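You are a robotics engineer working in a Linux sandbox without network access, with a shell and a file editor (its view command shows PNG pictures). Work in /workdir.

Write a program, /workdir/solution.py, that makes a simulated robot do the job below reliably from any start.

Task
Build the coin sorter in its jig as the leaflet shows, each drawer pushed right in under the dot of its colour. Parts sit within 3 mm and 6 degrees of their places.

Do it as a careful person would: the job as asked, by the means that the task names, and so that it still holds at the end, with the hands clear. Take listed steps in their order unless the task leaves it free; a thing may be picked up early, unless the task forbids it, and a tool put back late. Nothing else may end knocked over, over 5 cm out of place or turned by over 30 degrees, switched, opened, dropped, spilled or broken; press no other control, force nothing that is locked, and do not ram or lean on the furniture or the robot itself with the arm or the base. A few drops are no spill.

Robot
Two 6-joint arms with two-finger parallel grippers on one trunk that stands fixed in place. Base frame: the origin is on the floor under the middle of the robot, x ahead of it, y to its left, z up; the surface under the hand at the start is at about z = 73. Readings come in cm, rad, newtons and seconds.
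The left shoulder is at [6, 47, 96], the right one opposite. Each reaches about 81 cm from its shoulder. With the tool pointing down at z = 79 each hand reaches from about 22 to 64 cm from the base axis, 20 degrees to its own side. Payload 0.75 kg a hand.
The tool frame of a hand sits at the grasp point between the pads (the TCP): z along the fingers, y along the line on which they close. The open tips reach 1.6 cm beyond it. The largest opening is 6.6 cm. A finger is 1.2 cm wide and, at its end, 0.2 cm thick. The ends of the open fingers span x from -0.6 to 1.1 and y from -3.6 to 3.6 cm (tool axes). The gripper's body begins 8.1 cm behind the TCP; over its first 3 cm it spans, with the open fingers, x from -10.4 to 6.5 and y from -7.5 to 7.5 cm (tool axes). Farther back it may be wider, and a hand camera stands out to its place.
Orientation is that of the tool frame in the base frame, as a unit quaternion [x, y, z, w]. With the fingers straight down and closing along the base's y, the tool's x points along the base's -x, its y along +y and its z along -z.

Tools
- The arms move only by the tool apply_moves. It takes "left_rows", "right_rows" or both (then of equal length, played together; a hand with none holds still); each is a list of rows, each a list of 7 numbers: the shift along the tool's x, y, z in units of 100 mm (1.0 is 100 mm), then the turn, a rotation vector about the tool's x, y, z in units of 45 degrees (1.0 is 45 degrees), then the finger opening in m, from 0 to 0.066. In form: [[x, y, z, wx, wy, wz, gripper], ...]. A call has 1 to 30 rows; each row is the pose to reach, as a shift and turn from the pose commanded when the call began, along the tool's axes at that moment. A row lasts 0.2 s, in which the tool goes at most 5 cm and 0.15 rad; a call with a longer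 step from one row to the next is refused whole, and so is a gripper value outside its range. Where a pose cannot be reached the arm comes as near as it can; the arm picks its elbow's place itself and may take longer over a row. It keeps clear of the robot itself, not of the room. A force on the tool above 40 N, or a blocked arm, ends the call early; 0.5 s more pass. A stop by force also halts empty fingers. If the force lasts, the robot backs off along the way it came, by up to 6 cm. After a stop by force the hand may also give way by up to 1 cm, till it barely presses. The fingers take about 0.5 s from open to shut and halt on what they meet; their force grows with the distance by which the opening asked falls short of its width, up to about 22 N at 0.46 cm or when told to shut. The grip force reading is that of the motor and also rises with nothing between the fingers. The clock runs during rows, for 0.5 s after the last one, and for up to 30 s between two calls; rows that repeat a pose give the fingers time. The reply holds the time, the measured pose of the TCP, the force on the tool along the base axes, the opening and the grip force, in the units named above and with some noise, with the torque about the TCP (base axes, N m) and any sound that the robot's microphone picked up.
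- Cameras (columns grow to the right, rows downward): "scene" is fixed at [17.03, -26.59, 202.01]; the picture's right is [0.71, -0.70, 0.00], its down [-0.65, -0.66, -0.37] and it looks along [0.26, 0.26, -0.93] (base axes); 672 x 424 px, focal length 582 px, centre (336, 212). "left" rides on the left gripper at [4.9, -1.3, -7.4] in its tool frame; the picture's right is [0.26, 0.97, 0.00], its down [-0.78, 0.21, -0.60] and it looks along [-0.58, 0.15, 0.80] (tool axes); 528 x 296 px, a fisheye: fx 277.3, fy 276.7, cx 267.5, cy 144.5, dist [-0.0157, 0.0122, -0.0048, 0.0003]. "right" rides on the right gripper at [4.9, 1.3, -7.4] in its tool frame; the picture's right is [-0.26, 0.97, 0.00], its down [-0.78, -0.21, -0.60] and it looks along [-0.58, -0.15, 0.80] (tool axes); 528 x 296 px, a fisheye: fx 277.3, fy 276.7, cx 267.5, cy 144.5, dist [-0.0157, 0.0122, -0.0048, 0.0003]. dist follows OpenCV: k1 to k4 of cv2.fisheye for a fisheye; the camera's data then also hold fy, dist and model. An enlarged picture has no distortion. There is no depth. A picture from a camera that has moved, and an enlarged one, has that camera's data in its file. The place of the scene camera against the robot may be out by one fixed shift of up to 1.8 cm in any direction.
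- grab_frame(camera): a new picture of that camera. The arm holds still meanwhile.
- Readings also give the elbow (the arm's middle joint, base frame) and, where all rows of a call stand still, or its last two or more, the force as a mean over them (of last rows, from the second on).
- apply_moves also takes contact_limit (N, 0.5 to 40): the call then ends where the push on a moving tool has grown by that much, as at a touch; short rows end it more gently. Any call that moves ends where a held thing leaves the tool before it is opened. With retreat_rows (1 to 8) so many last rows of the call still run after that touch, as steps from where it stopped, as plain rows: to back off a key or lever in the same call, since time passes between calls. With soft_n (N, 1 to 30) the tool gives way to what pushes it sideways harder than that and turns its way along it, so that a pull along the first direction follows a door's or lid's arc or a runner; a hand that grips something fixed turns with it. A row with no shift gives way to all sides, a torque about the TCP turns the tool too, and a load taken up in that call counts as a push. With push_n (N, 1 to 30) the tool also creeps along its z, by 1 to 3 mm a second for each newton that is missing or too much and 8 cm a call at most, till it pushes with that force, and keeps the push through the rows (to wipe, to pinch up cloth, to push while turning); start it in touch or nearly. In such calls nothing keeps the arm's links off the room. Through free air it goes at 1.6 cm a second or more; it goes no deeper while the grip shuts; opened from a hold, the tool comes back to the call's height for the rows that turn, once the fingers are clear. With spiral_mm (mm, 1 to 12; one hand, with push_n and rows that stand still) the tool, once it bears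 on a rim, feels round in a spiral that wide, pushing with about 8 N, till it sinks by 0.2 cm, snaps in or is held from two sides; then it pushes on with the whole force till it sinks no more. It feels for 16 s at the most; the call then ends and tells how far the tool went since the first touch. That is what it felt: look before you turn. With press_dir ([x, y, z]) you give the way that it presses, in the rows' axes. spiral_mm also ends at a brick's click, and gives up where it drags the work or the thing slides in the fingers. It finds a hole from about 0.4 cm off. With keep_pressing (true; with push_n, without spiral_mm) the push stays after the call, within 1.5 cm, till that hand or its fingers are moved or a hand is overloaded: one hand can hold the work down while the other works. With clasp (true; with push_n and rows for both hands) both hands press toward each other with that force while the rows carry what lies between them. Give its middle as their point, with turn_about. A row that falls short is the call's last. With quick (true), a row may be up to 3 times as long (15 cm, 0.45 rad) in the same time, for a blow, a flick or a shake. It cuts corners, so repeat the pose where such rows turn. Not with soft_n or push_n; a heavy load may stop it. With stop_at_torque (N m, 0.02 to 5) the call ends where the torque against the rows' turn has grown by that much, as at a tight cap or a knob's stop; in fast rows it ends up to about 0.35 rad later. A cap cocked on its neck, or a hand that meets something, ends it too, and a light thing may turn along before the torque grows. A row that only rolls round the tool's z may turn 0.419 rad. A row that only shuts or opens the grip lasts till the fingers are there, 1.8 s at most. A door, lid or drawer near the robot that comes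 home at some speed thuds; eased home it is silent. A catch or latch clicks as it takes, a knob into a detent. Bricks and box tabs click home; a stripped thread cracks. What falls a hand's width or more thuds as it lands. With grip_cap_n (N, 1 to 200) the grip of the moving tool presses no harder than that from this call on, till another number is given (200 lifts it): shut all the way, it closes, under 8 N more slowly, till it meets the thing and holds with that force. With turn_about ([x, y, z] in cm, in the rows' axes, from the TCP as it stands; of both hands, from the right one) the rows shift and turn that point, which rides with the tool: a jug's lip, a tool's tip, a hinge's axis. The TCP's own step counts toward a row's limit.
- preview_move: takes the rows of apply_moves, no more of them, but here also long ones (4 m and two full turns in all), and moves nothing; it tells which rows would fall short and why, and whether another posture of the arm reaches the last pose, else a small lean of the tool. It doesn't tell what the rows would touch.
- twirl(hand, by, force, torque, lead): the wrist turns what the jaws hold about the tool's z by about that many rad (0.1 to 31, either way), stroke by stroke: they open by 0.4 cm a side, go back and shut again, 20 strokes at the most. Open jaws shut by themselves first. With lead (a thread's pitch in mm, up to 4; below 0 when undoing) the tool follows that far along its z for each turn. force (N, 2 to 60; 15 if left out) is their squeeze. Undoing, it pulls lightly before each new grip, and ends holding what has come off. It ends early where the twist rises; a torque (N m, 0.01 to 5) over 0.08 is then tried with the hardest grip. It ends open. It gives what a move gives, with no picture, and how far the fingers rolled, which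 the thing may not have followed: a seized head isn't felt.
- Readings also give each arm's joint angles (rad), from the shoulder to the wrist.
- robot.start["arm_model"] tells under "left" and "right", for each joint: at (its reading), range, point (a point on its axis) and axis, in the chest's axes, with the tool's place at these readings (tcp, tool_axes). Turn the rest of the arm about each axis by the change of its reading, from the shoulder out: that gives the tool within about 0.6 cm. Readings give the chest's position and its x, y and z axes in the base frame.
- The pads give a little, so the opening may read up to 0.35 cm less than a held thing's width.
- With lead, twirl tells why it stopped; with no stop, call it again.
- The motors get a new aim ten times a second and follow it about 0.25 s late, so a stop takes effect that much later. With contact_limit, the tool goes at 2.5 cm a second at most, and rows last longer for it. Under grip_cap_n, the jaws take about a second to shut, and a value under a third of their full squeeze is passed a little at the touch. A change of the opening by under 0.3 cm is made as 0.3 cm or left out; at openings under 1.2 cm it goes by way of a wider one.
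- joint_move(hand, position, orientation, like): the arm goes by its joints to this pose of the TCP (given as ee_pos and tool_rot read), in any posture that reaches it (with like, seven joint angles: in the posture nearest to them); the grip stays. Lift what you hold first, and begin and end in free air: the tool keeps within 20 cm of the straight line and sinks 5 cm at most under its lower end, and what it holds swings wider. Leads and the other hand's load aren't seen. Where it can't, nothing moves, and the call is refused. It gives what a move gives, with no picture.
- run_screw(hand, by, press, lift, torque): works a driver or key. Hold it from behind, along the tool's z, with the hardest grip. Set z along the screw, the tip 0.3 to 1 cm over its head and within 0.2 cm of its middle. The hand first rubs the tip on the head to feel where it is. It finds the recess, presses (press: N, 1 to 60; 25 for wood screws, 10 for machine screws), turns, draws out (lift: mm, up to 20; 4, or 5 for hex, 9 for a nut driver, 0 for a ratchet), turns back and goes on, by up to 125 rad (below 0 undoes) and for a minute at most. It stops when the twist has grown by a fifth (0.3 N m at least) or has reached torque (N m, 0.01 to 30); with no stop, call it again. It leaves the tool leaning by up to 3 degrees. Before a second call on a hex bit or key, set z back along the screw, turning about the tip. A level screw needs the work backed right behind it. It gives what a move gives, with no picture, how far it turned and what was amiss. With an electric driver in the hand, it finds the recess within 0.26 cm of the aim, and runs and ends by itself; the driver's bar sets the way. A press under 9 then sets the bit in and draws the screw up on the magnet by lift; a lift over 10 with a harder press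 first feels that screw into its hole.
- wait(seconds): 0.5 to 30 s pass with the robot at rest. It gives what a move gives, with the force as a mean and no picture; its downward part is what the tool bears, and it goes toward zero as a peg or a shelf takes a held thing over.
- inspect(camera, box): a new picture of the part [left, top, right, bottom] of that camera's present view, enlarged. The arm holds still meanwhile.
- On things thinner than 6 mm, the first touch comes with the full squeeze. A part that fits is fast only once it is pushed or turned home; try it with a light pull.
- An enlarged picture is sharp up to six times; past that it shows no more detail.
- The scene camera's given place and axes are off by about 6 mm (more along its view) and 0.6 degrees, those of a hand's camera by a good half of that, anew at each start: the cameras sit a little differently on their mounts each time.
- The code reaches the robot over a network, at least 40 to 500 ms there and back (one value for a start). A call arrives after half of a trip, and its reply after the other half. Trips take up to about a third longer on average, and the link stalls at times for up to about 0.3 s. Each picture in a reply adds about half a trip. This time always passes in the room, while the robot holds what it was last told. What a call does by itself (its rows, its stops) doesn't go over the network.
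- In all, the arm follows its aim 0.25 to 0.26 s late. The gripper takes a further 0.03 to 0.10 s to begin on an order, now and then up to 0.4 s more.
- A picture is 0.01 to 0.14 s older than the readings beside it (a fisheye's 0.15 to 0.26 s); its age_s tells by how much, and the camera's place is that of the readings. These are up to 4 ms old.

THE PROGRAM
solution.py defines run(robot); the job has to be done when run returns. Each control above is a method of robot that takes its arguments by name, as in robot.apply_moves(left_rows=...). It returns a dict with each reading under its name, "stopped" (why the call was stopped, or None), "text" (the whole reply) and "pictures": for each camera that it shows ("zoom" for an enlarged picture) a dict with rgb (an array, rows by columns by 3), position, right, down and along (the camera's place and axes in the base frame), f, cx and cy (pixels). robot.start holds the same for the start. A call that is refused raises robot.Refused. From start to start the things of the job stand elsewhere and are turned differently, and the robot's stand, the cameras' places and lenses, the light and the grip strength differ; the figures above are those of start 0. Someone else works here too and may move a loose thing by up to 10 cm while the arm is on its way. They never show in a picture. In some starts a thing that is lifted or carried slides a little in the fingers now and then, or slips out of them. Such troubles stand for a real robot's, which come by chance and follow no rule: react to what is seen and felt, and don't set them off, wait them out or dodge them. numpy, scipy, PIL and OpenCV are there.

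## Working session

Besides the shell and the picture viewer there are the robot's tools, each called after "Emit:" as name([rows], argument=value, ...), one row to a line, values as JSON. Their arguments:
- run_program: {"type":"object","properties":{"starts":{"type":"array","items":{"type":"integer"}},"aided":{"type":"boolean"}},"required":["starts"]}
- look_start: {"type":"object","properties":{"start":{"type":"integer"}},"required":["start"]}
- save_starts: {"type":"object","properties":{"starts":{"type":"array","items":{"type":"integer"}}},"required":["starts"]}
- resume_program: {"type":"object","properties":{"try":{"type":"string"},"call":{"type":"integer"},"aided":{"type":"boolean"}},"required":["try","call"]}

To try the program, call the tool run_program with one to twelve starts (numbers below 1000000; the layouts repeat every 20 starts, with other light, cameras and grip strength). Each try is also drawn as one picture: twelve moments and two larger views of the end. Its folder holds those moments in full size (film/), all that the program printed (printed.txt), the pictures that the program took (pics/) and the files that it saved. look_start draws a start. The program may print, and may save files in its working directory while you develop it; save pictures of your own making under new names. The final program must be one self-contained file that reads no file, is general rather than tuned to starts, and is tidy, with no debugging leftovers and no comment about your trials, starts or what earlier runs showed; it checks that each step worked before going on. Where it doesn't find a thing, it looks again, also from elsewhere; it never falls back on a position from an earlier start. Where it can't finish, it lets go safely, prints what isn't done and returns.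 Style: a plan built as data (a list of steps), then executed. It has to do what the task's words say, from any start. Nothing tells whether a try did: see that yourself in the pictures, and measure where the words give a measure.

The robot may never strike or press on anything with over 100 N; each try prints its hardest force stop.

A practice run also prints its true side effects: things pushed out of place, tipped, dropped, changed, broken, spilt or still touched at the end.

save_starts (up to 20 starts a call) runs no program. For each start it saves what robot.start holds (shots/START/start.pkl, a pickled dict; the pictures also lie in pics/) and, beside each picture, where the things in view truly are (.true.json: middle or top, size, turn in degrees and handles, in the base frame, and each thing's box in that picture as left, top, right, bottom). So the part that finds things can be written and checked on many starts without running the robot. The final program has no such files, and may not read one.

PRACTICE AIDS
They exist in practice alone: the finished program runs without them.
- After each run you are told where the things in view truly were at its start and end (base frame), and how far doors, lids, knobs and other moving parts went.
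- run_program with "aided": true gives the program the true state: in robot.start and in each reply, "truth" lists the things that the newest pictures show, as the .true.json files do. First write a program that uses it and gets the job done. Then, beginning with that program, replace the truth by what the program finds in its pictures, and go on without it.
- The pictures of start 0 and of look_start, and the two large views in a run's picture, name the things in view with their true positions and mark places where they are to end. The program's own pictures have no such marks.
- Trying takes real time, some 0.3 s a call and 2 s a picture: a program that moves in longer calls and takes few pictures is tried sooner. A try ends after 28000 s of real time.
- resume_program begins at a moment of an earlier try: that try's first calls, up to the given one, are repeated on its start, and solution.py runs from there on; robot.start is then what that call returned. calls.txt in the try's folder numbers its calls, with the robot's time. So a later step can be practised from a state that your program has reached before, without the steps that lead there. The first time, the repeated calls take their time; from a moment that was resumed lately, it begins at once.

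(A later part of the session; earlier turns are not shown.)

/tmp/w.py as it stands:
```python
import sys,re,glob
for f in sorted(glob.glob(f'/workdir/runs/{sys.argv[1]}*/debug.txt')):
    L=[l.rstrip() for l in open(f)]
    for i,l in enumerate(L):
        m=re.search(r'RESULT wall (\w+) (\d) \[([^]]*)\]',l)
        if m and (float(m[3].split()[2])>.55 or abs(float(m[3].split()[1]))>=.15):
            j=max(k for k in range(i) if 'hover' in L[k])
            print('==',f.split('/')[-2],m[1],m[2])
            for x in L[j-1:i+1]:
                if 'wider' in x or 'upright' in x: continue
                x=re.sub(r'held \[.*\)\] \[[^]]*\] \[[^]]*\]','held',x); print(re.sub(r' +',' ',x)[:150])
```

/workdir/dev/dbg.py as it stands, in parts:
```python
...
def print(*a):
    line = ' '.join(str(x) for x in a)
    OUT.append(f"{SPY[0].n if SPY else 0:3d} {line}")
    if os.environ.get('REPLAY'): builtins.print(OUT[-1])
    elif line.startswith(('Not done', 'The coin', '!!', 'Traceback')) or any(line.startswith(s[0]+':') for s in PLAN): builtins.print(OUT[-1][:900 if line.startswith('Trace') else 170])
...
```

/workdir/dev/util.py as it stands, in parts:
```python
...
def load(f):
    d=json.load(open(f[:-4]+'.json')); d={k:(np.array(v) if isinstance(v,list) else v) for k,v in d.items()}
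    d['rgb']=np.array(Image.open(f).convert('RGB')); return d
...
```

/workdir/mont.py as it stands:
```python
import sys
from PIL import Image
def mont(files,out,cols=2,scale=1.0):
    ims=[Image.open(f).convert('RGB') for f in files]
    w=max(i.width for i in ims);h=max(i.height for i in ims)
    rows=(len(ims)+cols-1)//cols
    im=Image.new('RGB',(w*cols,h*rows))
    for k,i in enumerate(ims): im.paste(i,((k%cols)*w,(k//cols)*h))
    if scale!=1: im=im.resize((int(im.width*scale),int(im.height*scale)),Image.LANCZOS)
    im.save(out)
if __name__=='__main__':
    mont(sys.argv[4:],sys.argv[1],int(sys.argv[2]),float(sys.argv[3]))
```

```bash
cd /workdir; python3 mont.py /tmp/m.png 2 1.0 runs/020_start13/v011.jpg runs/020_start13/v013.jpg runs/020_start13/v021.jpg runs/020_start13/v023.jpg; python3 /tmp/w.py 020
```

```text
== 020_start11 left 0
 96 held 50 points, 75% slid [-0.05 -0.01 0.02] [ 0.39 0.58 -0. ] at [-1.16 2.85 2.15] [-14.71 0.93 0.09] [v21]
 97 hover [ 0.03 -0.39 1.86] [-16.35 -0.06 0.07] [ 1.8 -2. 1.5]
 98 touch [-0.11 -0.3 1.07] [-16.02 0.02 -0.3 ] [-1.5 4.1 10. ]
 99 swept [-0. -0.07 1.01] [-16.6 -0.43 0.16] [ 2.4 -7. 9.9]
101 down [-0.03 0.22 0.02] [-0.39 0.36 -0.3 ] [-0.3 5. 5.3]
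102 held 30 points, 54% slid [ 0.02 -0.12 0.03] [-1.32 -0.14 -0.28] at [-0.95 2.92 0.81] [-1.66 0.41 -0.4 ]
102 RESULT wall left 0 [ 1.25 -0.21 1.71] [ 12.07 -37.66 -7.92]
== 020_start11 left 1
113 hover [ 0.07 -0.4 1.7 ] [-16.04 -0.21 0.05] [ 2.6 -3.2 -2.7]
114 touch [ 0.06 -0.25 1.3 ] [-16.1 -0.08 0.14] [-0.2 -0.1 9.1]
115 swept [ 0.12 -0.12 1.24] [-16.36 -0.32 0.13] [ 2.4 -7.1 13.4]
117 down [0.06 0.05 1.27] [ 0.05 -0.07 -0.35] [-4.1 7.9 12.4]
119 held 77 points, 60% slid [ 0.03 -0.08 -0.08] [-0.72 -0.56 0.04] at [-0.91 2.85 1.86] [-0.56 -1.04 -0.06] [v25] [v26]
119 RESULT wall left 1 [ 0.09 -0.05 1.16] [-0.56 -1.04 -0.06]
== 020_start14 right 0
 46 held 75 points, 87% slid [-0.25 0.04 0.17] [-0.21 -0.09 -0.13] at [-1.36 -8.54 2.61] [15.72 0.24 0.09] [v11]
 48 hover [0.02 0.43 1.67] [15.99 -0.17 -0.16] [1.3 1.6 2.8]
 49 touch [0.02 0.37 1.29] [16.24 -0.15 0.11] [-4. 0.2 13.5]
 50 swept [0.1 0.06 1.2 ] [16.59 -0.45 -0.07] [-2. 3. 14.]
 52 down [0.06 0.13 1.23] [ 0.12 -0.32 0.54] [-3.4 -4.8 13.1]
 53 held 72 points, 73% slid [ 0.15 0.06 -0.1 ] [1.17 0.04 0.33] at [-0.85 -8.49 1.82] [ 1.37 -0.25 1.02] [v12]
 53 RESULT wall right 0 [0.15 0.21 1.12] [ 1.37 -0.25 1.02]
== 020_start17 right 0
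 49 held 72 points, 88% slid [-0.11 0. -0.07] [ 0.06 1.38 -0.01] at [-0.9 -8.45 2.37] [15.85 1.87 0.27] [v11]
 54 hover [-0.04 0.61 1.68] [16.1 -0.13 0.32] [ 3.8 6.5 -5.4]
 55 touch [-0.24 0.3 1.11] [15.99 0.11 0.14] [0.7 1.2 7.1]
 56 swept [-0.22 0.11 1.08] [16.67 -0.23 -0.22] [ 0.8 5.3 10.4]
 58 down [-0.28 0.03 1.07] [-0.01 -0.26 0.57] [-3.8 -6.5 11. ]
 59 held 75 points, 87% slid [-0.04 0.04 0.07] [ 0.31 -0.16 -0.16] at [-1.37 -8.62 1.87] [ 0.18 -0.25 0.09] [v12]
 59 RESULT wall right 0 [-0.37 0.08 1.17] [ 0.18 -0.25 0.09]
== 020_start17 left 0
141 held 54 points, 75% slid [ 0.11 0.06 -0.1 ] [-0.56 0.68 0.32] at [-0.72 8.54 2.53] [-16.62 0.45 0.25] [v30]
143 hover [-0.03 -0.36 1.73] [-16.3 -0.06 0.17] [-1.2 2.4 2.5]
144 touch [-0.24 -0.2 1.03] [-15.76 0.24 -0.32] [-2.7 3.8 12.5]
145 swept [-0.17 -0.05 0.99] [-16.41 0.02 0.11] [ 0.7 -6.1 11.1]
147 down [ 0.05 -0.15 0.97] [ 0.52 -0.2 -0.59] [-5.5 7.8 16.1]
148 held 41 points, 65% slid [ 0.01 -0.03 0.01] [ 1.02 -0.01 -0.87] at [-1.01 8.61 1.71] [ 1.66 -0.09 -1.37] [v31]
148 RESULT wall left 0 [-0.01 -0.09 1.01] [ 1.66 -0.09 -1.37]
== 020_start18 right 0
 54 held 73 points, 91% slid [ 0.12 0.01 -0.12] [ 0.21 0.74 -0.04] at [-1.07 -8.21 2.15] [15.67 0.99 0.34] [v11]
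 56 hover [0. 0.4 1.68] [16.38 -0.06 -0.07] [1. 0.2 0.3]
 57 touch [-0.2 0.25 0.98] [15.99 0.12 -0.15] [0.6 0. 6.5]
 58 swept [-0.09 -0.02 0.93] [16.41 -0.26 -0.2 ] [3. 9.2 8.5]
 60 down [-0.07 -0.29 0.92] [-0.34 0.04 0.31] [-7.4 -7. 10.5]
 61 held 52 points, 78% slid [ 0.11 -0.01 -0.07] [0.05 0.57 0.12] at [-1.03 -8.94 1.56] [-0.37 0.72 0.27] [v12]
 61 RESULT wall right 0 [-0.03 -0.24 0.86] [-0.37 0.72 0.27]
== 020_start18 right 1
 67 held 177 points, 82% slid [-0.44 0.02 0.27] [-0.29 -0.87 -0.4 ] at [-1.31 -8.55 3.25] [15.66 -0.94 -0.93] [v13] [v14]
 69 hover [-0.06 0.35 1.43] [15.97 0.23 0.13] [-4.3 -6.6 2.7]
 70 touch [-0.17 0.41 1.12] [15.8 -0.02 -0.09] [-1. -3.4 8.3]
 71 swept [0.01 0.18 1.07] [16.32 -0.42 -0.09] [-0.1 6. 11.7]
 73 down [0.03 0.03 1.13] [-0.38 -0.19 0.1 ] [-4.8 -8.2 12.2]
 75 held 144 points, 71% slid [ 0.04 0.03 -0.02] [0.31 0.4 0.14] at [-0.98 -8.64 1.81] [-0.21 0.17 0.36] [v15] [v16]
 75 RESULT wall right 1 [0.02 0.06 1.11] [-0.21 0.17 0.36]
== 020_start18 left 0
130 held 68 points, 76% slid [-0.03 0. 0.1 ] [-0.22 0.23 -0.05] at [-1.14 2.77 2.4 ] [-15.7 0.42 -0.16] [v29]
135 hover [ 0.07 -0.26 1.49] [-15.81 -0.11 0.04] [ 3.6 -5. -4.1]
136 touch [-0.03 -0.39 1.1 ] [-16.29 0.15 -0.33] [-1.7 4.5 9.4]
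137 swept [ 0.09 -0.1 1. ] [-16.92 -0.32 0.11] [ 2.3 -8.1 10.8]
139 down [ 0.17 -0.09 1.04] [-0.19 -0.46 -0.31] [-5.7 9.4 11.7]
140 held 73 points, 75% slid [ 0.05 -0.08 -0.01] [-0.56 -0.14 -0.63] at [-0.81 2.82 1.78] [-0.74 -0.67 -0.96] [v30]
140 RESULT wall left 0 [ 0.19 -0.08 1.08] [-0.74 -0.67 -0.96]
== 020_start18 left 1
146 held 139 points, 84% slid [-0.14 0.03 0.1 ] [-0.05 -0.07 0.44] at [-1.18 2.52 2.98] [-15.69 -0.13 0.21] [v31] [v32]
148 hover [-0.06 -0.3 1.53] [-16.11 0.16 0.01] [-5.7 7.3 3.4]
149 touch [ 0.03 -0.27 1.11] [-15.68 -0.32 -0.29] [-5.5 6.6 12.8]
150 swept [ 0.1 -0. 1.05] [-15.96 -0.24 -0.04] [ 0.7 -9.3 6.5]
152 down [ 0.24 -0.18 1.09] [ 0.48 -0.49 -0.78] [-7.5 8.8 13.8]
154 held 100 points, 65% slid [ 0.03 0. -0.1 ] [ 0.63 -0.12 0.1 ] at [-0.78 2.81 1.77] [ 1.11 -0.7 -0.72] [v33] [v34]
154 RESULT wall left 1 [ 0.22 -0.09 1.07] [ 1.11 -0.7 -0.72]
== 020_start35 left 0
164 held 50 points, 74% slid [ 0.02 0.04 -0.06] [-0.2 0.89 -0.15] at [-0.89 8.63 1.87] [-15.8 1.3 -0.06] [v30]
165 hover [-0.09 -0.39 1.61] [-16.05 0.04 -0.21] [ 3.9 -4.3 -2.9]
166 touch [-0.22 -0.15 1.1 ] [-16.06 0.15 0.07] [ 0.5 -1.5 5.3]
167 swept [-0.07 0.18 1.01] [-16.5 -0.35 0.23] [ 2. -10.8 8.8]
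169 down [-0.18 0.14 1.03] [ 0.17 -0.18 -0.4 ] [-6.8 10.5 9.2]
170 held 48 points, 66% slid [-0.2 -0.12 0.06] [-0.34 1.57 -0.25] at [-1.41 8.69 1.79] [-0.09 1.55 -0.57] [v31]
170 RESULT wall left 0 [-0.41 -0.01 1.09] [-0.09 1.55 -0.57]
== 020_start8 left 0
101 held 54 points, 72% slid [-0.06 0.03 0.04] [ 0.33 0.25 -0.18] at [-1.07 2.68 2.24] [-15.64 0.02 -0.57] [v21]
102 hover [-0.01 -0.3 1.74] [-16.22 0.12 0.03] [-3. 5.5 2.2]
103 touch [-0.2 -0.28 1.05] [-15.98 0.26 0.29] [-2.2 4. 8.3]
104 swept [-0.07 -0.07 0.95] [-16.67 -0.34 0.28] [ 1.3 -5.9 9.9]
106 down [0.05 0.16 0.46] [-0.24 0.19 0.25] [1.1 4.7 5.5]
107 down [ 0.04 0.12 -0.06] [-0.25 0.08 0.24] [-0.4 3.9 6.4]
108 held 30 points, 51% slid [ 0. -0.1 0.08] [-0.99 0.4 -0.23] at [-0.96 2.93 0.75] [-1.18 0.56 -0.01]
108 RESULT wall left 0 [ 0.61 -0.22 1.8 ] [ 9.92 -31.12 -5.64]
```

View /tmp/m.png

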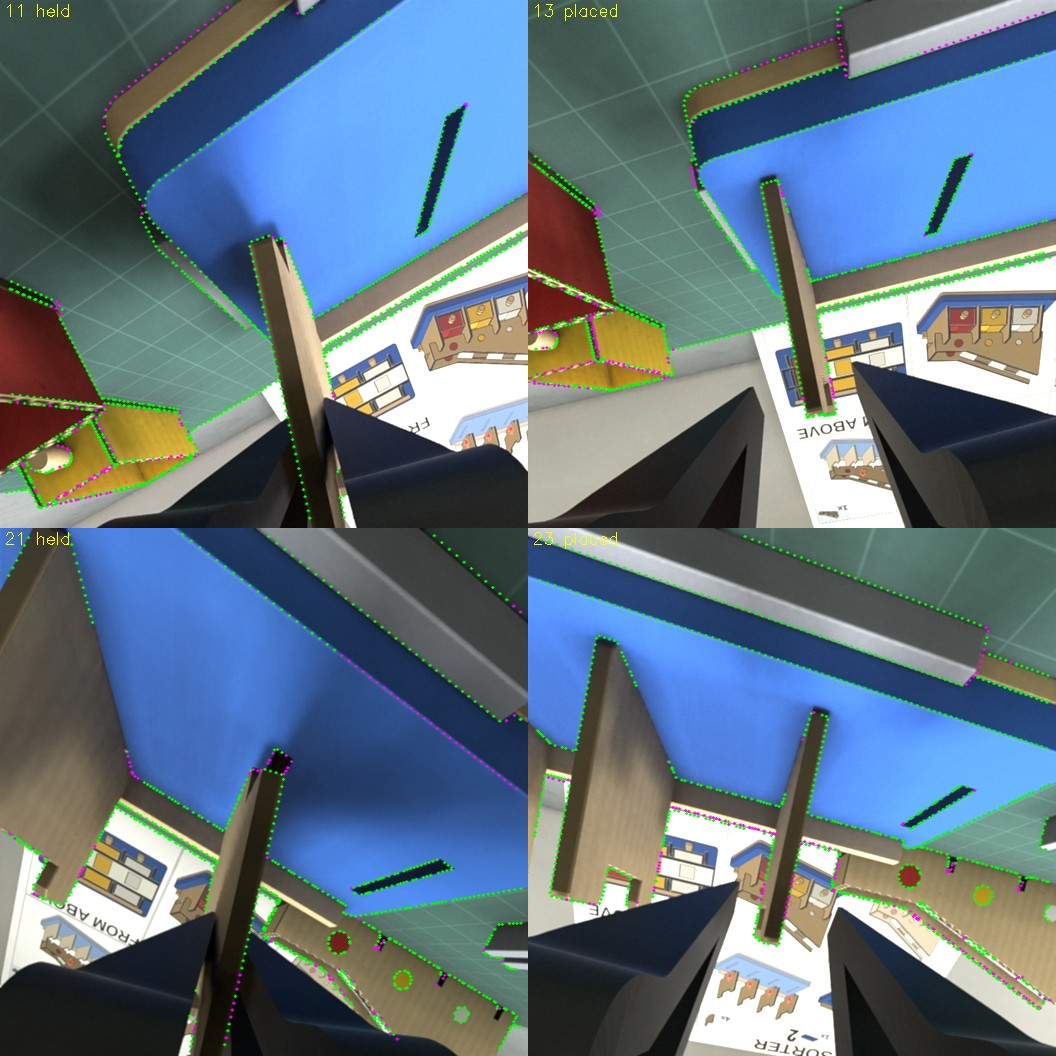

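```bash
cd /workdir; python3 -c "
import json
for t in json.load(open('shots/0/pics/000_scene.true.json')): print(t)
" 2>/dev/null || cat shots/0/pics/000_scene.true.json | head -c 3000; grep -h CONFIRM runs/020*/debug.txt | grep wall | cut -c1-140
```

```text
time_s
things
 59 CONFIRM wall [690 points, 85%] 90 points, 93% [ 0.09 -0.    0.02] [ 0.03  0.1  -0.4 ] [v13]
 84 CONFIRM wall [713 points, 88%] 89 points, 89% [ 0.02 -0.04 -0.01] [0.03 0.19 0.18] [v18]
136 CONFIRM wall [703 points, 90%] 68 points, 76% [ 0.22  0.01 -0.02] [-0.14  0.48  0.17] [v31]
160 CONFIRM wall [749 points, 89%] 60 points, 86% [ 0.12 -0.   -0.03] [ 0.    0.14 -0.18] [v36]
 57 CONFIRM wall [675 points, 83%] 89 points, 88% [ 0.22 -0.03  0.02] [0.11 0.26 0.12] [v13]
 84 CONFIRM wall [656 points, 90%] 72 points, 88% [ 0.27  0.05 -0.  ] [-0.14  0.39 -0.09] [v18]
106 CONFIRM wall [715 points, 85%] 64 points, 80% [0.3  0.02 0.01] [ 0.    0.3  -0.06] [v23]
134 CONFIRM wall [761 points, 86%] 61 points, 84% [0.3  0.02 0.02] [ 0.02  0.5  -0.16] [v28]
 70 CONFIRM wall [707 points, 83%] 77 points, 79% [ 0.31  0.01 -0.01] [0.13 0.08 0.37] [v17]
 97 CONFIRM wall [705 points, 92%] 71 points, 76% [0.27 0.03 0.  ] [-0.02  0.15  0.23] [v22]
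125 CONFIRM wall [685 points, 88%] 72 points, 84% [0.01 0.04 0.02] [0.02 0.18 0.15] [v27]
151 CONFIRM wall [689 points, 82%] 71 points, 91% [-0.02  0.02  0.05] [0.16 0.25 0.4 ] [v32]
 57 CONFIRM wall [672 points, 83%] 74 points, 80% [ 0.2  -0.01  0.01] [ 0.15  0.63 -0.26] [v13]
104 CONFIRM wall [615 points, 92%] 74 points, 82% [ 0.26 -0.05  0.03] [ 0.    0.16 -0.01] [v20]
133 CONFIRM wall [686 points, 88%] 67 points, 81% [-0.01  0.04 -0.  ] [0.05 0.3  0.29] [v25]
158 CONFIRM wall [703 points, 85%] 69 points, 87% [ 0.02 -0.01  0.02] [0.02 0.2  0.26] [v30]
 77 CONFIRM wall [692 points, 83%] 93 points, 91% [ 0.25 -0.02  0.02] [ 0.17  0.21 -0.03] [v17]
107 CONFIRM wall [661 points, 91%] 59 points, 75% [ 0.29  0.04 -0.02] [0.01 0.4  0.26] [v22]
130 CONFIRM wall [684 points, 87%] 77 points, 90% [0.29 0.04 0.06] [ 0.22 -0.43  0.01] [v27]
167 CONFIRM wall [741 points, 85%] 64 points, 89% [ 0.06 -0.    0.07] [-0.08  1.34 -0.28] [v36]
 92 CONFIRM wall [655 points, 78%] 77 points, 82% [ 0.22 -0.04  0.01] [ 0.26  0.1  -0.04] [v21]
117 CONFIRM wall [701 points, 90%] 67 points, 71% [-0.16 -0.03  0.15] [-0.39  2.1   0.07] [v26]
173 CONFIRM wall [571 points, 85%] 73 points, 86% [ 0.04 -0.   -0.02] [0.13 0.39 0.17] [v39]
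200 CONFIRM wall [674 points, 84%] 68 points, 92% [0.03 0.01 0.02] [ 0.06  0.09 -0.08] [v44]
 63 CONFIRM wall [696 points, 84%] 80 points, 83% [ 0.25 -0.02  0.01] [ 0.07  0.26 -0.03] [v13]
 88 CONFIRM wall [734 points, 92%] 75 points, 80% [ 0.25  0.05 -0.  ] [-0.12  0.21  0.29] [v18]
112 CONFIRM wall [732 points, 87%] 70 points, 84% [ 0.26  0.01 -0.  ] [-0.04  0.09  0.02] [v23]
136 CONFIRM wall [773 points, 88%] 61 points, 86% [0.22 0.05 0.01] [ 0.05  0.49 -0.35] [v28]
 57 CONFIRM wall [747 points, 84%] 74 points, 81% [ 0.15 -0.03 -0.01] [ 0.28  0.98 -0.28] [v13]
102 CONFIRM wall [644 points, 88%] 68 points, 82% [ 0.31  0.02 -0.01] [ 0.04 -0.11  0.35] [v20]
127 CONFIRM wall [753 points, 89%] 68 points, 78% [ 0.08 -0.01 -0.01] [-0.04 -0.21 -0.16] [v25]
151 CONFIRM wall [683 points, 86%] 66 points, 93% [ 0.26  0.06 -0.02] [0.02 0.41 0.02] [v30]
 59 CONFIRM wall [682 points, 82%] 78 points, 87% [ 0.25 -0.02  0.03] [0.06 0.16 0.05] [v13]
108 CONFIRM wall [563 points, 86%] 75 points, 91% [ 0.3  -0.04  0.01] [ 0.05  0.25 -0.02] [v20]
151 CONFIRM wall [577 points, 83%] 62 points, 75% [0.33 0.   0.  ] [0.09 0.18 0.22] [v27]
192 CONFIRM wall [679 points, 82%] 63 points, 93% [ 0.01  0.   -0.01] [ 0.05  0.48 -0.15] [v36]
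 60 CONFIRM wall [636 points, 83%] 86 points, 93% [ 0.36 -0.01  0.  ] [ 0.11 -0.01  0.2 ] [v13]
 88 CONFIRM wall [624 points, 89%] 84 points, 97% [0.05 0.   0.02] [ 0.03 -0.22  0.24] [v18]
129 CONFIRM wall [688 points, 89%] 65 points, 76% [ 0.17  0.03 -0.  ] [0.03 0.34 0.27] [v27]
158 CONFIRM wall [666 points, 81%] 60 points, 85% [0.04 0.02 0.01] [0.07 0.39 0.1 ] [v32]
```

```bash
cd /workdir; python3 -c "
import json
for t in json.load(open('shots/0/pics/000_scene.true.json'))['things']: print(t)
"; ls runs/020_start13/pics | head -20; ls runs/020_start13/pics | wc -l
```

```text
{'name': 'sorter wall', 'centre': [52.0, 16.0, 78.9], 'size': [0.5, 8.6, 7.9], 'yaw': -90.0, 'tilt': 0, 'foot_top_z': [75.0, 82.9], 'box': [305, 165, 335, 202]}
{'name': 'sorter wall', 'centre': [52.0, 20.2, 78.9], 'size': [0.5, 8.6, 7.9], 'yaw': -90.0, 'tilt': 0, 'foot_top_z': [75.0, 82.9], 'box': [293, 153, 323, 190]}
{'name': 'sorter wall', 'centre': [52.0, 24.4, 78.9], 'size': [0.5, 8.6, 7.9], 'yaw': -90.0, 'tilt': 0, 'foot_top_z': [75.0, 82.9], 'box': [280, 141, 311, 178]}
{'name': 'sorter wall', 'centre': [52.0, 28.6, 78.9], 'size': [0.5, 8.6, 7.9], 'yaw': -90.0, 'tilt': 0, 'foot_top_z': [75.0, 82.9], 'box': [268, 130, 299, 167]}
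{'name': 'coin chute', 'centre': [65.0, 18.5, 79.8], 'size': [20.6, 4.0, 9.6], 'yaw': -90.0, 'tilt': 0, 'foot_top_z': [75.0, 84.6], 'box': [316, 98, 390, 183]}
{'name': 'white coin drawer', 'centre': [45.9, -26.5, 76.8], 'size': [5.1, 9.3, 3.6], 'yaw': -90.0, 'tilt': 0, 'foot_top_z': [75.0, 78.6], 'box': [418, 314, 462, 359]}
{'name': 'yellow coin drawer', 'centre': [58.9, -22.0, 76.8], 'size': [5.1, 9.3, 3.6], 'yaw': -90.0, 'tilt': 0, 'foot_top_z': [75.0, 78.6], 'box': [443, 258, 486, 302]}
{'name': 'red coin drawer', 'centre': [45.9, -17.5, 76.8], 'size': [5.1, 9.3, 3.6], 'yaw': -90.0, 'tilt': 0, 'foot_top_z': [75.0, 78.6], 'box': [387, 284, 430, 328]}
{'name': 'sorter plinth', 'centre': [53.0, 0.0, 76.5], 'size': [21.0, 11.0, 3.0], 'yaw': -90.0, 'tilt': 0, 'foot_top_z': [75.0, 78.0], 'box': [324, 187, 422, 281]}
{'name': 'sorter board', 'centre': [54.0, 0.0, 74.7], 'size': [64.0, 32.0, 3.4], 'yaw': -90.0, 'tilt': 0, 'foot_top_z': [73.0, 76.4], 'box': [233, 115, 528, 385]}
000_left.json
000_left.png
000_right.json
000_right.png
000_scene.json
000_scene.png
001_scene.json
001_scene.png
007_zoom.json
007_zoom.png
009_zoom.json
009_zoom.png
010_zoom.json
010_zoom.png
016_zoom.json
016_zoom.png
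019_zoom.json
019_zoom.png
020_zoom.json
020_zoom.png
128
```

```bash
cd /workdir; python3 -c "
import pickle, cv2, numpy as np
start,log=pickle.load(open('runs/020_start13/log.pkl','rb'))
ims=[]
for k,(x,y) in ((57,(240,185)),(106,(292,190)),(95,(270,240)),(45,(265,245))):
    im=log[k-1][2]['pictures']['zoom']['rgb']; print(im.shape, log[k-1][1], log[k-1][2]['pictures']['zoom']['f'])
    c=im[y-45:y+45,x-45:x+45].astype(float)
    c=(255*(c/255)**0.6).astype(np.uint8)
    ims.append(cv2.resize(c,None,fx=5.5,fy=5.5,interpolation=cv2.INTER_CUBIC))
cv2.imwrite('/tmp/m.png',np.vstack([np.hstack(ims[:2]),np.hstack(ims[2:])])[...,::-1])
"
```

```text
(528, 528, 3) {'camera': 'right', 'box': [109, 0, 416, 69]} 377.5
(528, 528, 3) {'camera': 'left', 'box': [111, 0, 426, 75]} 365.4
(528, 528, 3) {'camera': 'left', 'box': [113, 0, 462, 36]} 315.0
(528, 528, 3) {'camera': 'right', 'box': [72, 0, 412, 23]} 324.6
```

View /tmp/m.png

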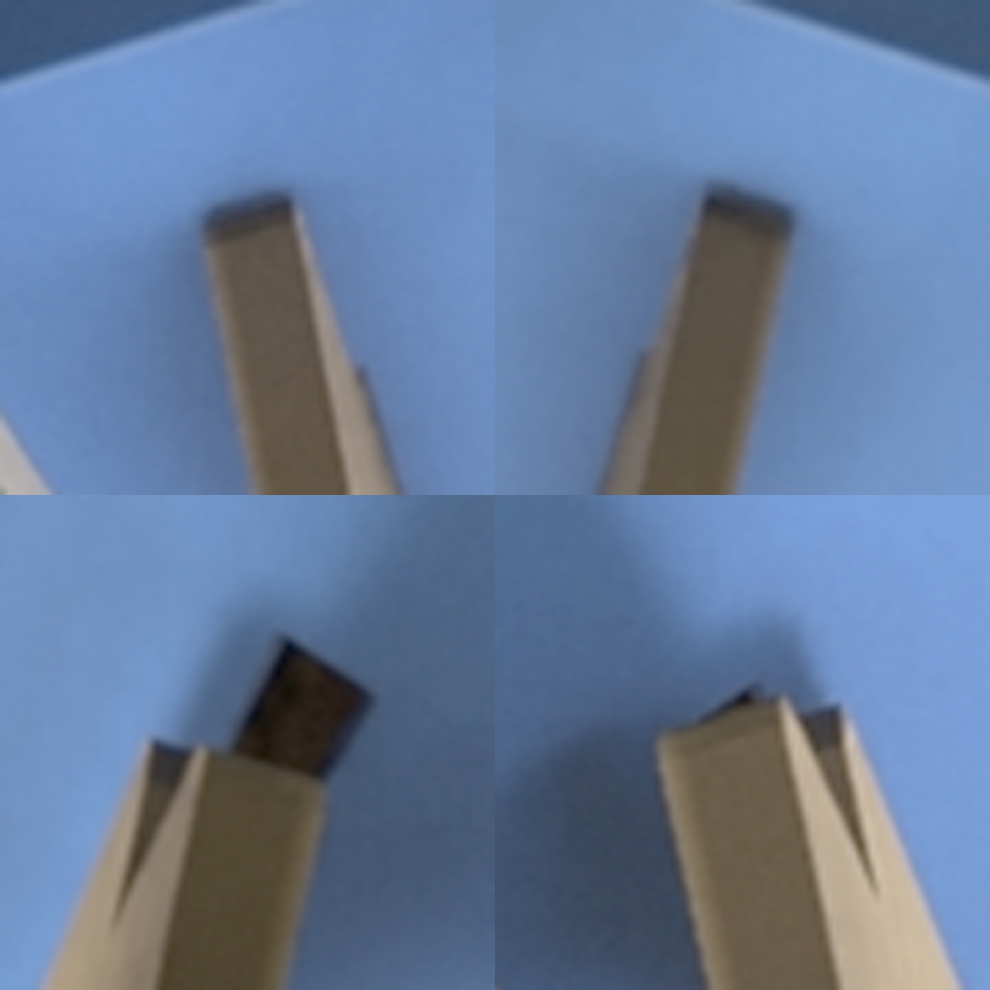

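```bash
cd /workdir; grep -l "spiral\|push_n" dev/*.py runs/*/solution.py; cat dev/e5.py dev/e6.py dev/e2.py; for r in 020_start13 020_start8 020_start35; do tail -1 runs/$r/calls.txt; done
```

```text
runs/007_start0/solution.py

def experiment(robot):
    b = Builder(robot); w = b.world
    b.set_up()
    for colour, caps in ((RED, (3, 5, 7)), (WHITE, (7, 9, 11)), (YELLOW, (10, 13, 16))):
        part = w.drawers[colour]
        arm, grasp = b.choose(part, DRAWER_GRASPS, [part.T])
        b.park(b.other(arm))
        arm.opening = grasp.opening
        b.travel(arm, raised(backed(part.T @ grasp.tool, 6), 1))
        view = w.look(arm, carry(part.T @ grasp.tool, (0, 0, 0)) * (1, 1, 0.3), 16, unsure=[part])
        w.weigh(part, [view], w.backdrops(part, [view]), (14, 7, 4))
        goal = part.T @ grasp.tool
        arm.settle(backed(goal, 5), within=0.15)
        arm.move(goal, pace=1.2)
        arm.settle(goal, within=0.15)
        for cap in caps:
            arm.grip(0, cap)
            builtins.print(part.name, cap, arm.width, LOG[-1][2][arm.side + '_gripper_force'], LOG[-1][2]['time'])
            arm.grip(0, cap)
            builtins.print(part.name, cap, arm.width, LOG[-1][2][arm.side + '_gripper_force'], LOG[-1][2]['time'])
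        arm.grip(6.6)
        arm.grip(0, 3)
        builtins.print(part.name, 'again 3', arm.width, LOG[-1][2][arm.side + '_gripper_force'], LOG[-1][2]['time'])
        arm.grip(6.6)
        arm.move(backed(arm.tool, 6), pace=1.5)

def experiment(robot):
    def tell(b, o):
        t = robot.grab_frame(camera='scene')
        builtins.print(b, o['time'], o['left_ee_pos'], o['left_wrist_force'], o['left_width'], [(x['centre'], x['yaw'], x['tilt'], x['foot_top_z']) for x in t['truth'] if 'chute' in x['name']])
    tell('first', robot.apply_moves(left_rows=[[0.0]*7], grip_cap_n=CAP))
    tell('still', robot.apply_moves(left_rows=[[0.0]*7]*10))
    for k in range(8):
        tell(k, robot.apply_moves(left_rows=[[-0.16, 0.02, -0.12, 0, 0, 0, 0.0]]))
CAP = 200
def experiment(robot):
    w = resumed(robot); b = Builder(w)
    L, R = w.arms
    chute = w.chute
    grasp = hand((0, 6, 6), 55, -90)
    sk = pose(turn=X*7*DEG)
    askew = max((grasp@sk, grasp@inv(sk)), key=lambda g: L.spare(chute.T@g))
    print('spare', L.spare(chute.T@askew), w.room(L, [chute.T@askew], 6.6, [chute]))
    L.opening = 6.6
    b.travel(L, raised(backed(chute.T@askew, 7), 0))
    view = w.look(L, carry(chute.T, (0, 6, 0)), 25, unsure=[chute])
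    fit = w.measure(chute, [view], (.3, .3, .03), (.3, .3, 2))
    print("take", view.fit, view.fit.grid, G(L.residue), fit, P(chute.T)); show(w, view, "take")
    b.close_on(L, chute, askew, 4.0)
    def see(tag, point, helper=None):
        w.bodies(); views = [w.look(a, carry(chute.T, point), 25, unsure=[chute]) for a in (L, helper) if a]
        before = L.hold
        fit = w.measure(chute, views, .3, 4, (40, 20, 10, 5))
        print(tag, [(v.fit, v.fit.grid) for v in views], fit, fit.doubt, 'slid', P(inv(before)@L.hold), 'at', P(chute.T))
        for v in views: show(w, v, tag)
    see('gripped', (0, 10, 1))
    L.move(raised(pose(-X*2)@L.tool, 3), pace=1)
    see('lifted', (0, 10, 1))
    seat = w.plinth.T@pose((0, 0, 6))
    b.travel(L, raised(seat, 4.5)@inv(L.hold))
    R.opening = 6.6
    b.travel(R, hand((-11, -4, 11), 60))
    see('above', (0, 3, -2), R)
    L.settle(raised(seat, 3.4)@inv(L.hold), carry(L.hold, (0, 0, 0)))
    see('above', (0, 3, -2), R)
    keep(w)
    def tell(tag): print("     ", tag, P(inv(seat)@L.tool@L.hold), L.force)
    L.settle(raised(seat, 3.0)@inv(L.hold), carry(L.hold, (0, 0, 0))); tell('hover')
    for h in (2.2, 1.4, .6, 0):
        L.move(raised(seat, h)@inv(L.hold), push=(0, 0, -2), rows=3); tell('down')
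    see('down', (0, 3, -2), R)
    keep(w)
300 690.4 s apply_moves
404 877.9 s apply_moves
353 811.3 s apply_moves
```

```bash
cd /workdir; for s in 3 14 18; do echo == $s; sed -n '/STEP set the chute/,$p' runs/020_start$s/debug.txt | grep -v "wider\|overview\|^ *[0-9]* *    \(wall\|red\|yellow\|white\)" | cut -c1-210 | head -24; done
```

```text
== 3
151 STEP set the chute into the notches
155     chute 97 points, 44% 27945 0.96 [11.17 18.47 -0.05] [-0.29  1.05 -0.7 ]
155 take chute left 4 326 points, 73% 174 points, 93% [-0.26 -0.09  0.1 ] [ 0.07 -0.49  0.3 ] [v31]
160 set the chute into the notches: the left arm can't reach that far
174     chute 199 points, 37% 12226 0.82 [10.48 19.73 -0.06] [-0.34  0.74 -3.15]
174     chute 381 points, 69% 12835 0.87 [10.53 20.1  -0.02] [ 0.18 -0.17 -3.06]
174     chute 172 points, 29% 8356 0.51 [10.53 20.35  0.  ] [  0.13   0.13 176.39]
174     chute 387 points, 71% 12837 0.87 [10.53 20.11 -0.02] [ 0.25 -0.1  -3.07]
174     chute 91 points, 17% 6496 0.43 [10.67 22.4  -0.  ] [  0.02   0.08 176.41]
174     chute 197 points, 34% 8531 0.51 [10.53 20.11 -0.01] [ -0.14  -0.29 176.92]
174 SURVEY [('chute', '[10.53 20.11 -0.02] [ 0.25 -0.1  -3.07]'), ('red drawer', '[ -7.51 -17.51   0.03] [-0.95  0.29 -0.08]'), ('yellow drawer', '[  5.47 -22.     0.03] [-0.18 -0.22  0.4 ]'), ('white drawer', 
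178     chute 85 points, 37% 32875 0.96 [ 9.07 20.72 -0.05] [ -0.21   0.39 -12.58]
178 take chute left 6 315 points, 72% 135 points, 92% [-0.25 -0.06  0.07] [ 0.12 -0.39  0.2 ] [v36]
178 set the chute into the notches: the chute is no longer where it was
191     chute 457 points, 79% 13700 0.86 [ 8.4  21.06  0.  ] [  0.02  -0.2  -15.97]
191     chute 463 points, 80% 13698 0.86 [ 8.4  21.05 -0.  ] [  0.02  -0.2  -15.96]
191     chute 452 points, 80% 13712 0.86 [ 8.4  21.06  0.01] [  0.01  -0.15 -15.97]
191     chute 80 points, 19% 3855 0.39 [10.97 25.61  0.01] [  0.13  -0.01 135.03]
191     chute 195 points, 33% 7030 0.4 [ 8.43 21.09  0.  ] [ -0.1   -0.01 164.04]
191 SURVEY [('chute', '[ 8.4  21.06  0.01] [  0.01  -0.15 -15.97]'), ('red drawer', '[ -7.51 -17.51   0.04] [-1.11  0.35 -0.02]'), ('yellow drawer', '[  5.44 -21.99   0.04] [-0.26 -0.25  0.3 ]'), ('white drawer
191 set the chute into the notches: the chute lies where no hand can take it
203     chute 444 points, 75% 13071 0.86 [ 8.4  21.05  0.  ] [  0.06  -0.3  -15.99]
203 SURVEY [('chute', '[ 8.4  21.05  0.  ] [  0.06  -0.3  -15.99]'), ('red drawer', '[ -7.51 -17.53   0.04] [-1.26  0.33 -0.08]'), ('yellow drawer', '[  5.44 -21.99   0.04] [-0.32 -0.31  0.62]'), ('white drawer
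203 set the chute into the notches: the chute lies where no hand can take it
== 14
151 STEP set the chute into the notches
155     chute 72 points, 32% 24413 0.88 [11.11 18.81  0.09] [ 1.19 -0.01  0.19]
155 take chute left 4 352 points, 79% 182 points, 90% [-0.19 -0.04 -0.04] [ 0.26 -0.26 -0.1 ] [v33]
155 set the chute into the notches: the chute is no longer where it was
169     chute 96 points, 16% 7479 0.44 [11.42 20.3  -0.  ] [  0.11   0.28 171.18]
169     chute 523 points, 78% 14308 0.8 [10.78 18.67  0.02] [ 0.17 -0.09 -3.09]
169     chute 243 points, 36% 9420 0.5 [10.78 18.65 -0.01] [ -0.07  -0.31 177.  ]
169     chute 94 points, 16% 6873 0.4 [10.94 20.96  0.  ] [  0.05   0.03 176.52]
169     chute 507 points, 79% 14324 0.8 [10.78 18.69  0.02] [ 0.29 -0.06 -3.  ]
169 SURVEY [('chute', '[10.78 18.69  0.02] [ 0.29 -0.06 -3.  ]'), ('red drawer', '[ -7.52 -17.51   0.01] [-0.07  0.22  0.01]'), ('yellow drawer', '[  5.43 -22.02   0.02] [-0.11 -0.09  0.17]'), ('white drawer', 
173     chute 154 points, 81% 18148 0.96 [11.12 17.41  0.04] [ 0.22 -0.09 -3.74]
173 take chute left 6 343 points, 82% 180 points, 90% [-0.11 -0.05 -0.04] [ 0.21 -0.2  -0.09] [v38]
177 grip 0.0 [-0.18  0.19 -0.04] [-0.05 -0.16  0.4 ]
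179 set the chute into the notches: the fingers missed the chute
192     chute 56 points, 9% 981 0.05 [11.31 17.66  0.04] [ 0.23 -0.1  -6.16]
192     chute 532 points, 76% 16956 0.81 [10.29 10.56  0.01] [ -0.02  -0.05 -17.66]
192     chute 536 points, 76% 16957 0.81 [10.29 10.56  0.02] [ -0.03  -0.04 -17.67]
192     chute 113 points, 15% 7876 0.36 [10.73 11.9  -0.  ] [  0.11   0.1  162.18]
192     chute 104 points, 15% 6794 0.33 [11.34 13.66  0.  ] [ -0.03   0.09 161.34]
192     chute 210 points, 26% 8401 0.36 [10.28 10.55 -0.01] [ -0.16  -0.44 162.4 ]
192 SURVEY [('chute', '[10.29 10.56  0.02] [ -0.03  -0.04 -17.67]'), ('red drawer', '[ -7.52 -17.52   0.01] [-0.21  0.25 -0.02]'), ('yellow drawer', '[  5.44 -22.03   0.04] [-0.19 -0.15  0.21]'), ('white drawer
192 set the chute into the notches: the chute lies where no hand can take it
204     chute 509 points, 75% 16565 0.81 [10.29 10.56  0.02] [ -0.06  -0.09 -17.71]
204 SURVEY [('chute', '[10.29 10.56  0.02] [ -0.06  -0.09 -17.71]'), ('red drawer', '[ -7.52 -17.52   0.01] [-0.31  0.22 -0.01]'), ('yellow drawer', '[  5.41 -22.03   0.04] [-0.21 -0.13  0.22]'), ('white drawer
== 18
200 STEP set the chute into the notches
204     chute 130 points, 58% 28304 0.97 [11.13 18.52  0.04] [-0.39  1.51 -0.39]
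204 take chute left 4 324 points, 75% 179 points, 91% [-0.22 -0.26  0.01] [ 0.61 -0.44  0.19] [v45]
216 grip 4.58 [-0.22  0.36 -0.27] [-0.8  -0.58  0.62]
218 set the chute into the notches: the fingers missed the chute
232     chute 50 points, 8% -2466 -0.14 [10.95 19.33  0.04] [-0.33  1.51 -5.07]
232     chute 123 points, 21% 7209 0.49 [11.9  23.46 -0.01] [-0.01  0.02 35.14]
232     chute 204 points, 36% 8460 0.6 [11.67 25.58 -0.01] [ 0.05 -0.06 29.18]
232     chute 111 points, 19% 7685 0.53 [11.83 24.08 -0.  ] [-0.04 -0.01 33.8 ]
232     chute 206 points, 36% 8061 0.57 [11.78 25.72  0.  ] [ 0.02 -0.02 27.32]
232     chute 93 points, 16% 5011 0.36 [13.24 22.93  0.01] [  -0.05    0.01 -152.83]
232 SURVEY [('chute', None), ('red drawer', '[ -7.51 -17.49   0.02] [-0.32 -0.05 -0.02]'), ('yellow drawer', '[  5.52 -22.     0.02] [-0.18 -0.15  0.47]'), ('white drawer', '[ -7.5  -26.54   0.04] [ 0.17 -0.35 
232 set the chute into the notches: the chute is not to be seen
244     chute 112 points, 21% 6975 0.5 [11.88 23.51 -0.01] [-0.01  0.01 34.88]
244     chute 169 points, 31% 8157 0.6 [11.53 25.42 -0.  ] [ 0.07  0.01 30.38]
244     chute 111 points, 20% 7311 0.53 [11.79 24.01 -0.  ] [-0.02  0.01 34.23]
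244     chute 183 points, 34% 7855 0.59 [11.79 25.68  0.01] [ 0.04  0.02 27.25]
244     chute 83 points, 15% 4945 0.37 [13.24 22.9   0.01] [  -0.05   -0.01 -152.81]
244 SURVEY [('chute', None), ('red drawer', '[ -7.51 -17.49   0.03] [-0.43 -0.04  0.04]'), ('yellow drawer', '[  5.51 -22.01   0.03] [-0.27 -0.24  0.61]'), ('white drawer', '[ -7.49 -26.53   0.06] [ 0.17 -0.44 
244 set the chute into the notches: the chute is not to be seen
256     chute 122 points, 21% 7372 0.52 [11.92 23.37 -0.01] [ 0.02  0.03 34.92]
256     chute 189 points, 34% 8545 0.63 [11.55 25.36 -0.01] [ 0.02 -0.01 30.79]
256     chute 189 points, 34% 7986 0.59 [11.79 25.7   0.  ] [ 0.05  0.03 27.26]
256     chute 84 points, 14% 5586 0.38 [12.69 21.02 -0.  ] [-0.01  0.01 41.51]
```

```bash
cd /workdir; python3 mont.py /tmp/m.png 2 1.0 runs/020_start13/v029.jpg runs/020_start13/v034.jpg runs/020_start13/v035.jpg runs/020_start13/v036.jpg; ls runs/020_start13/film
```

```text
00_0s.png
01_20s.png
02_71s.png
03_104s.png
04_141s.png
05_188s.png
06_237s.png
07_295s.png
08_374s.png
09_468s.png
10_581s.png
11_691s.png
```

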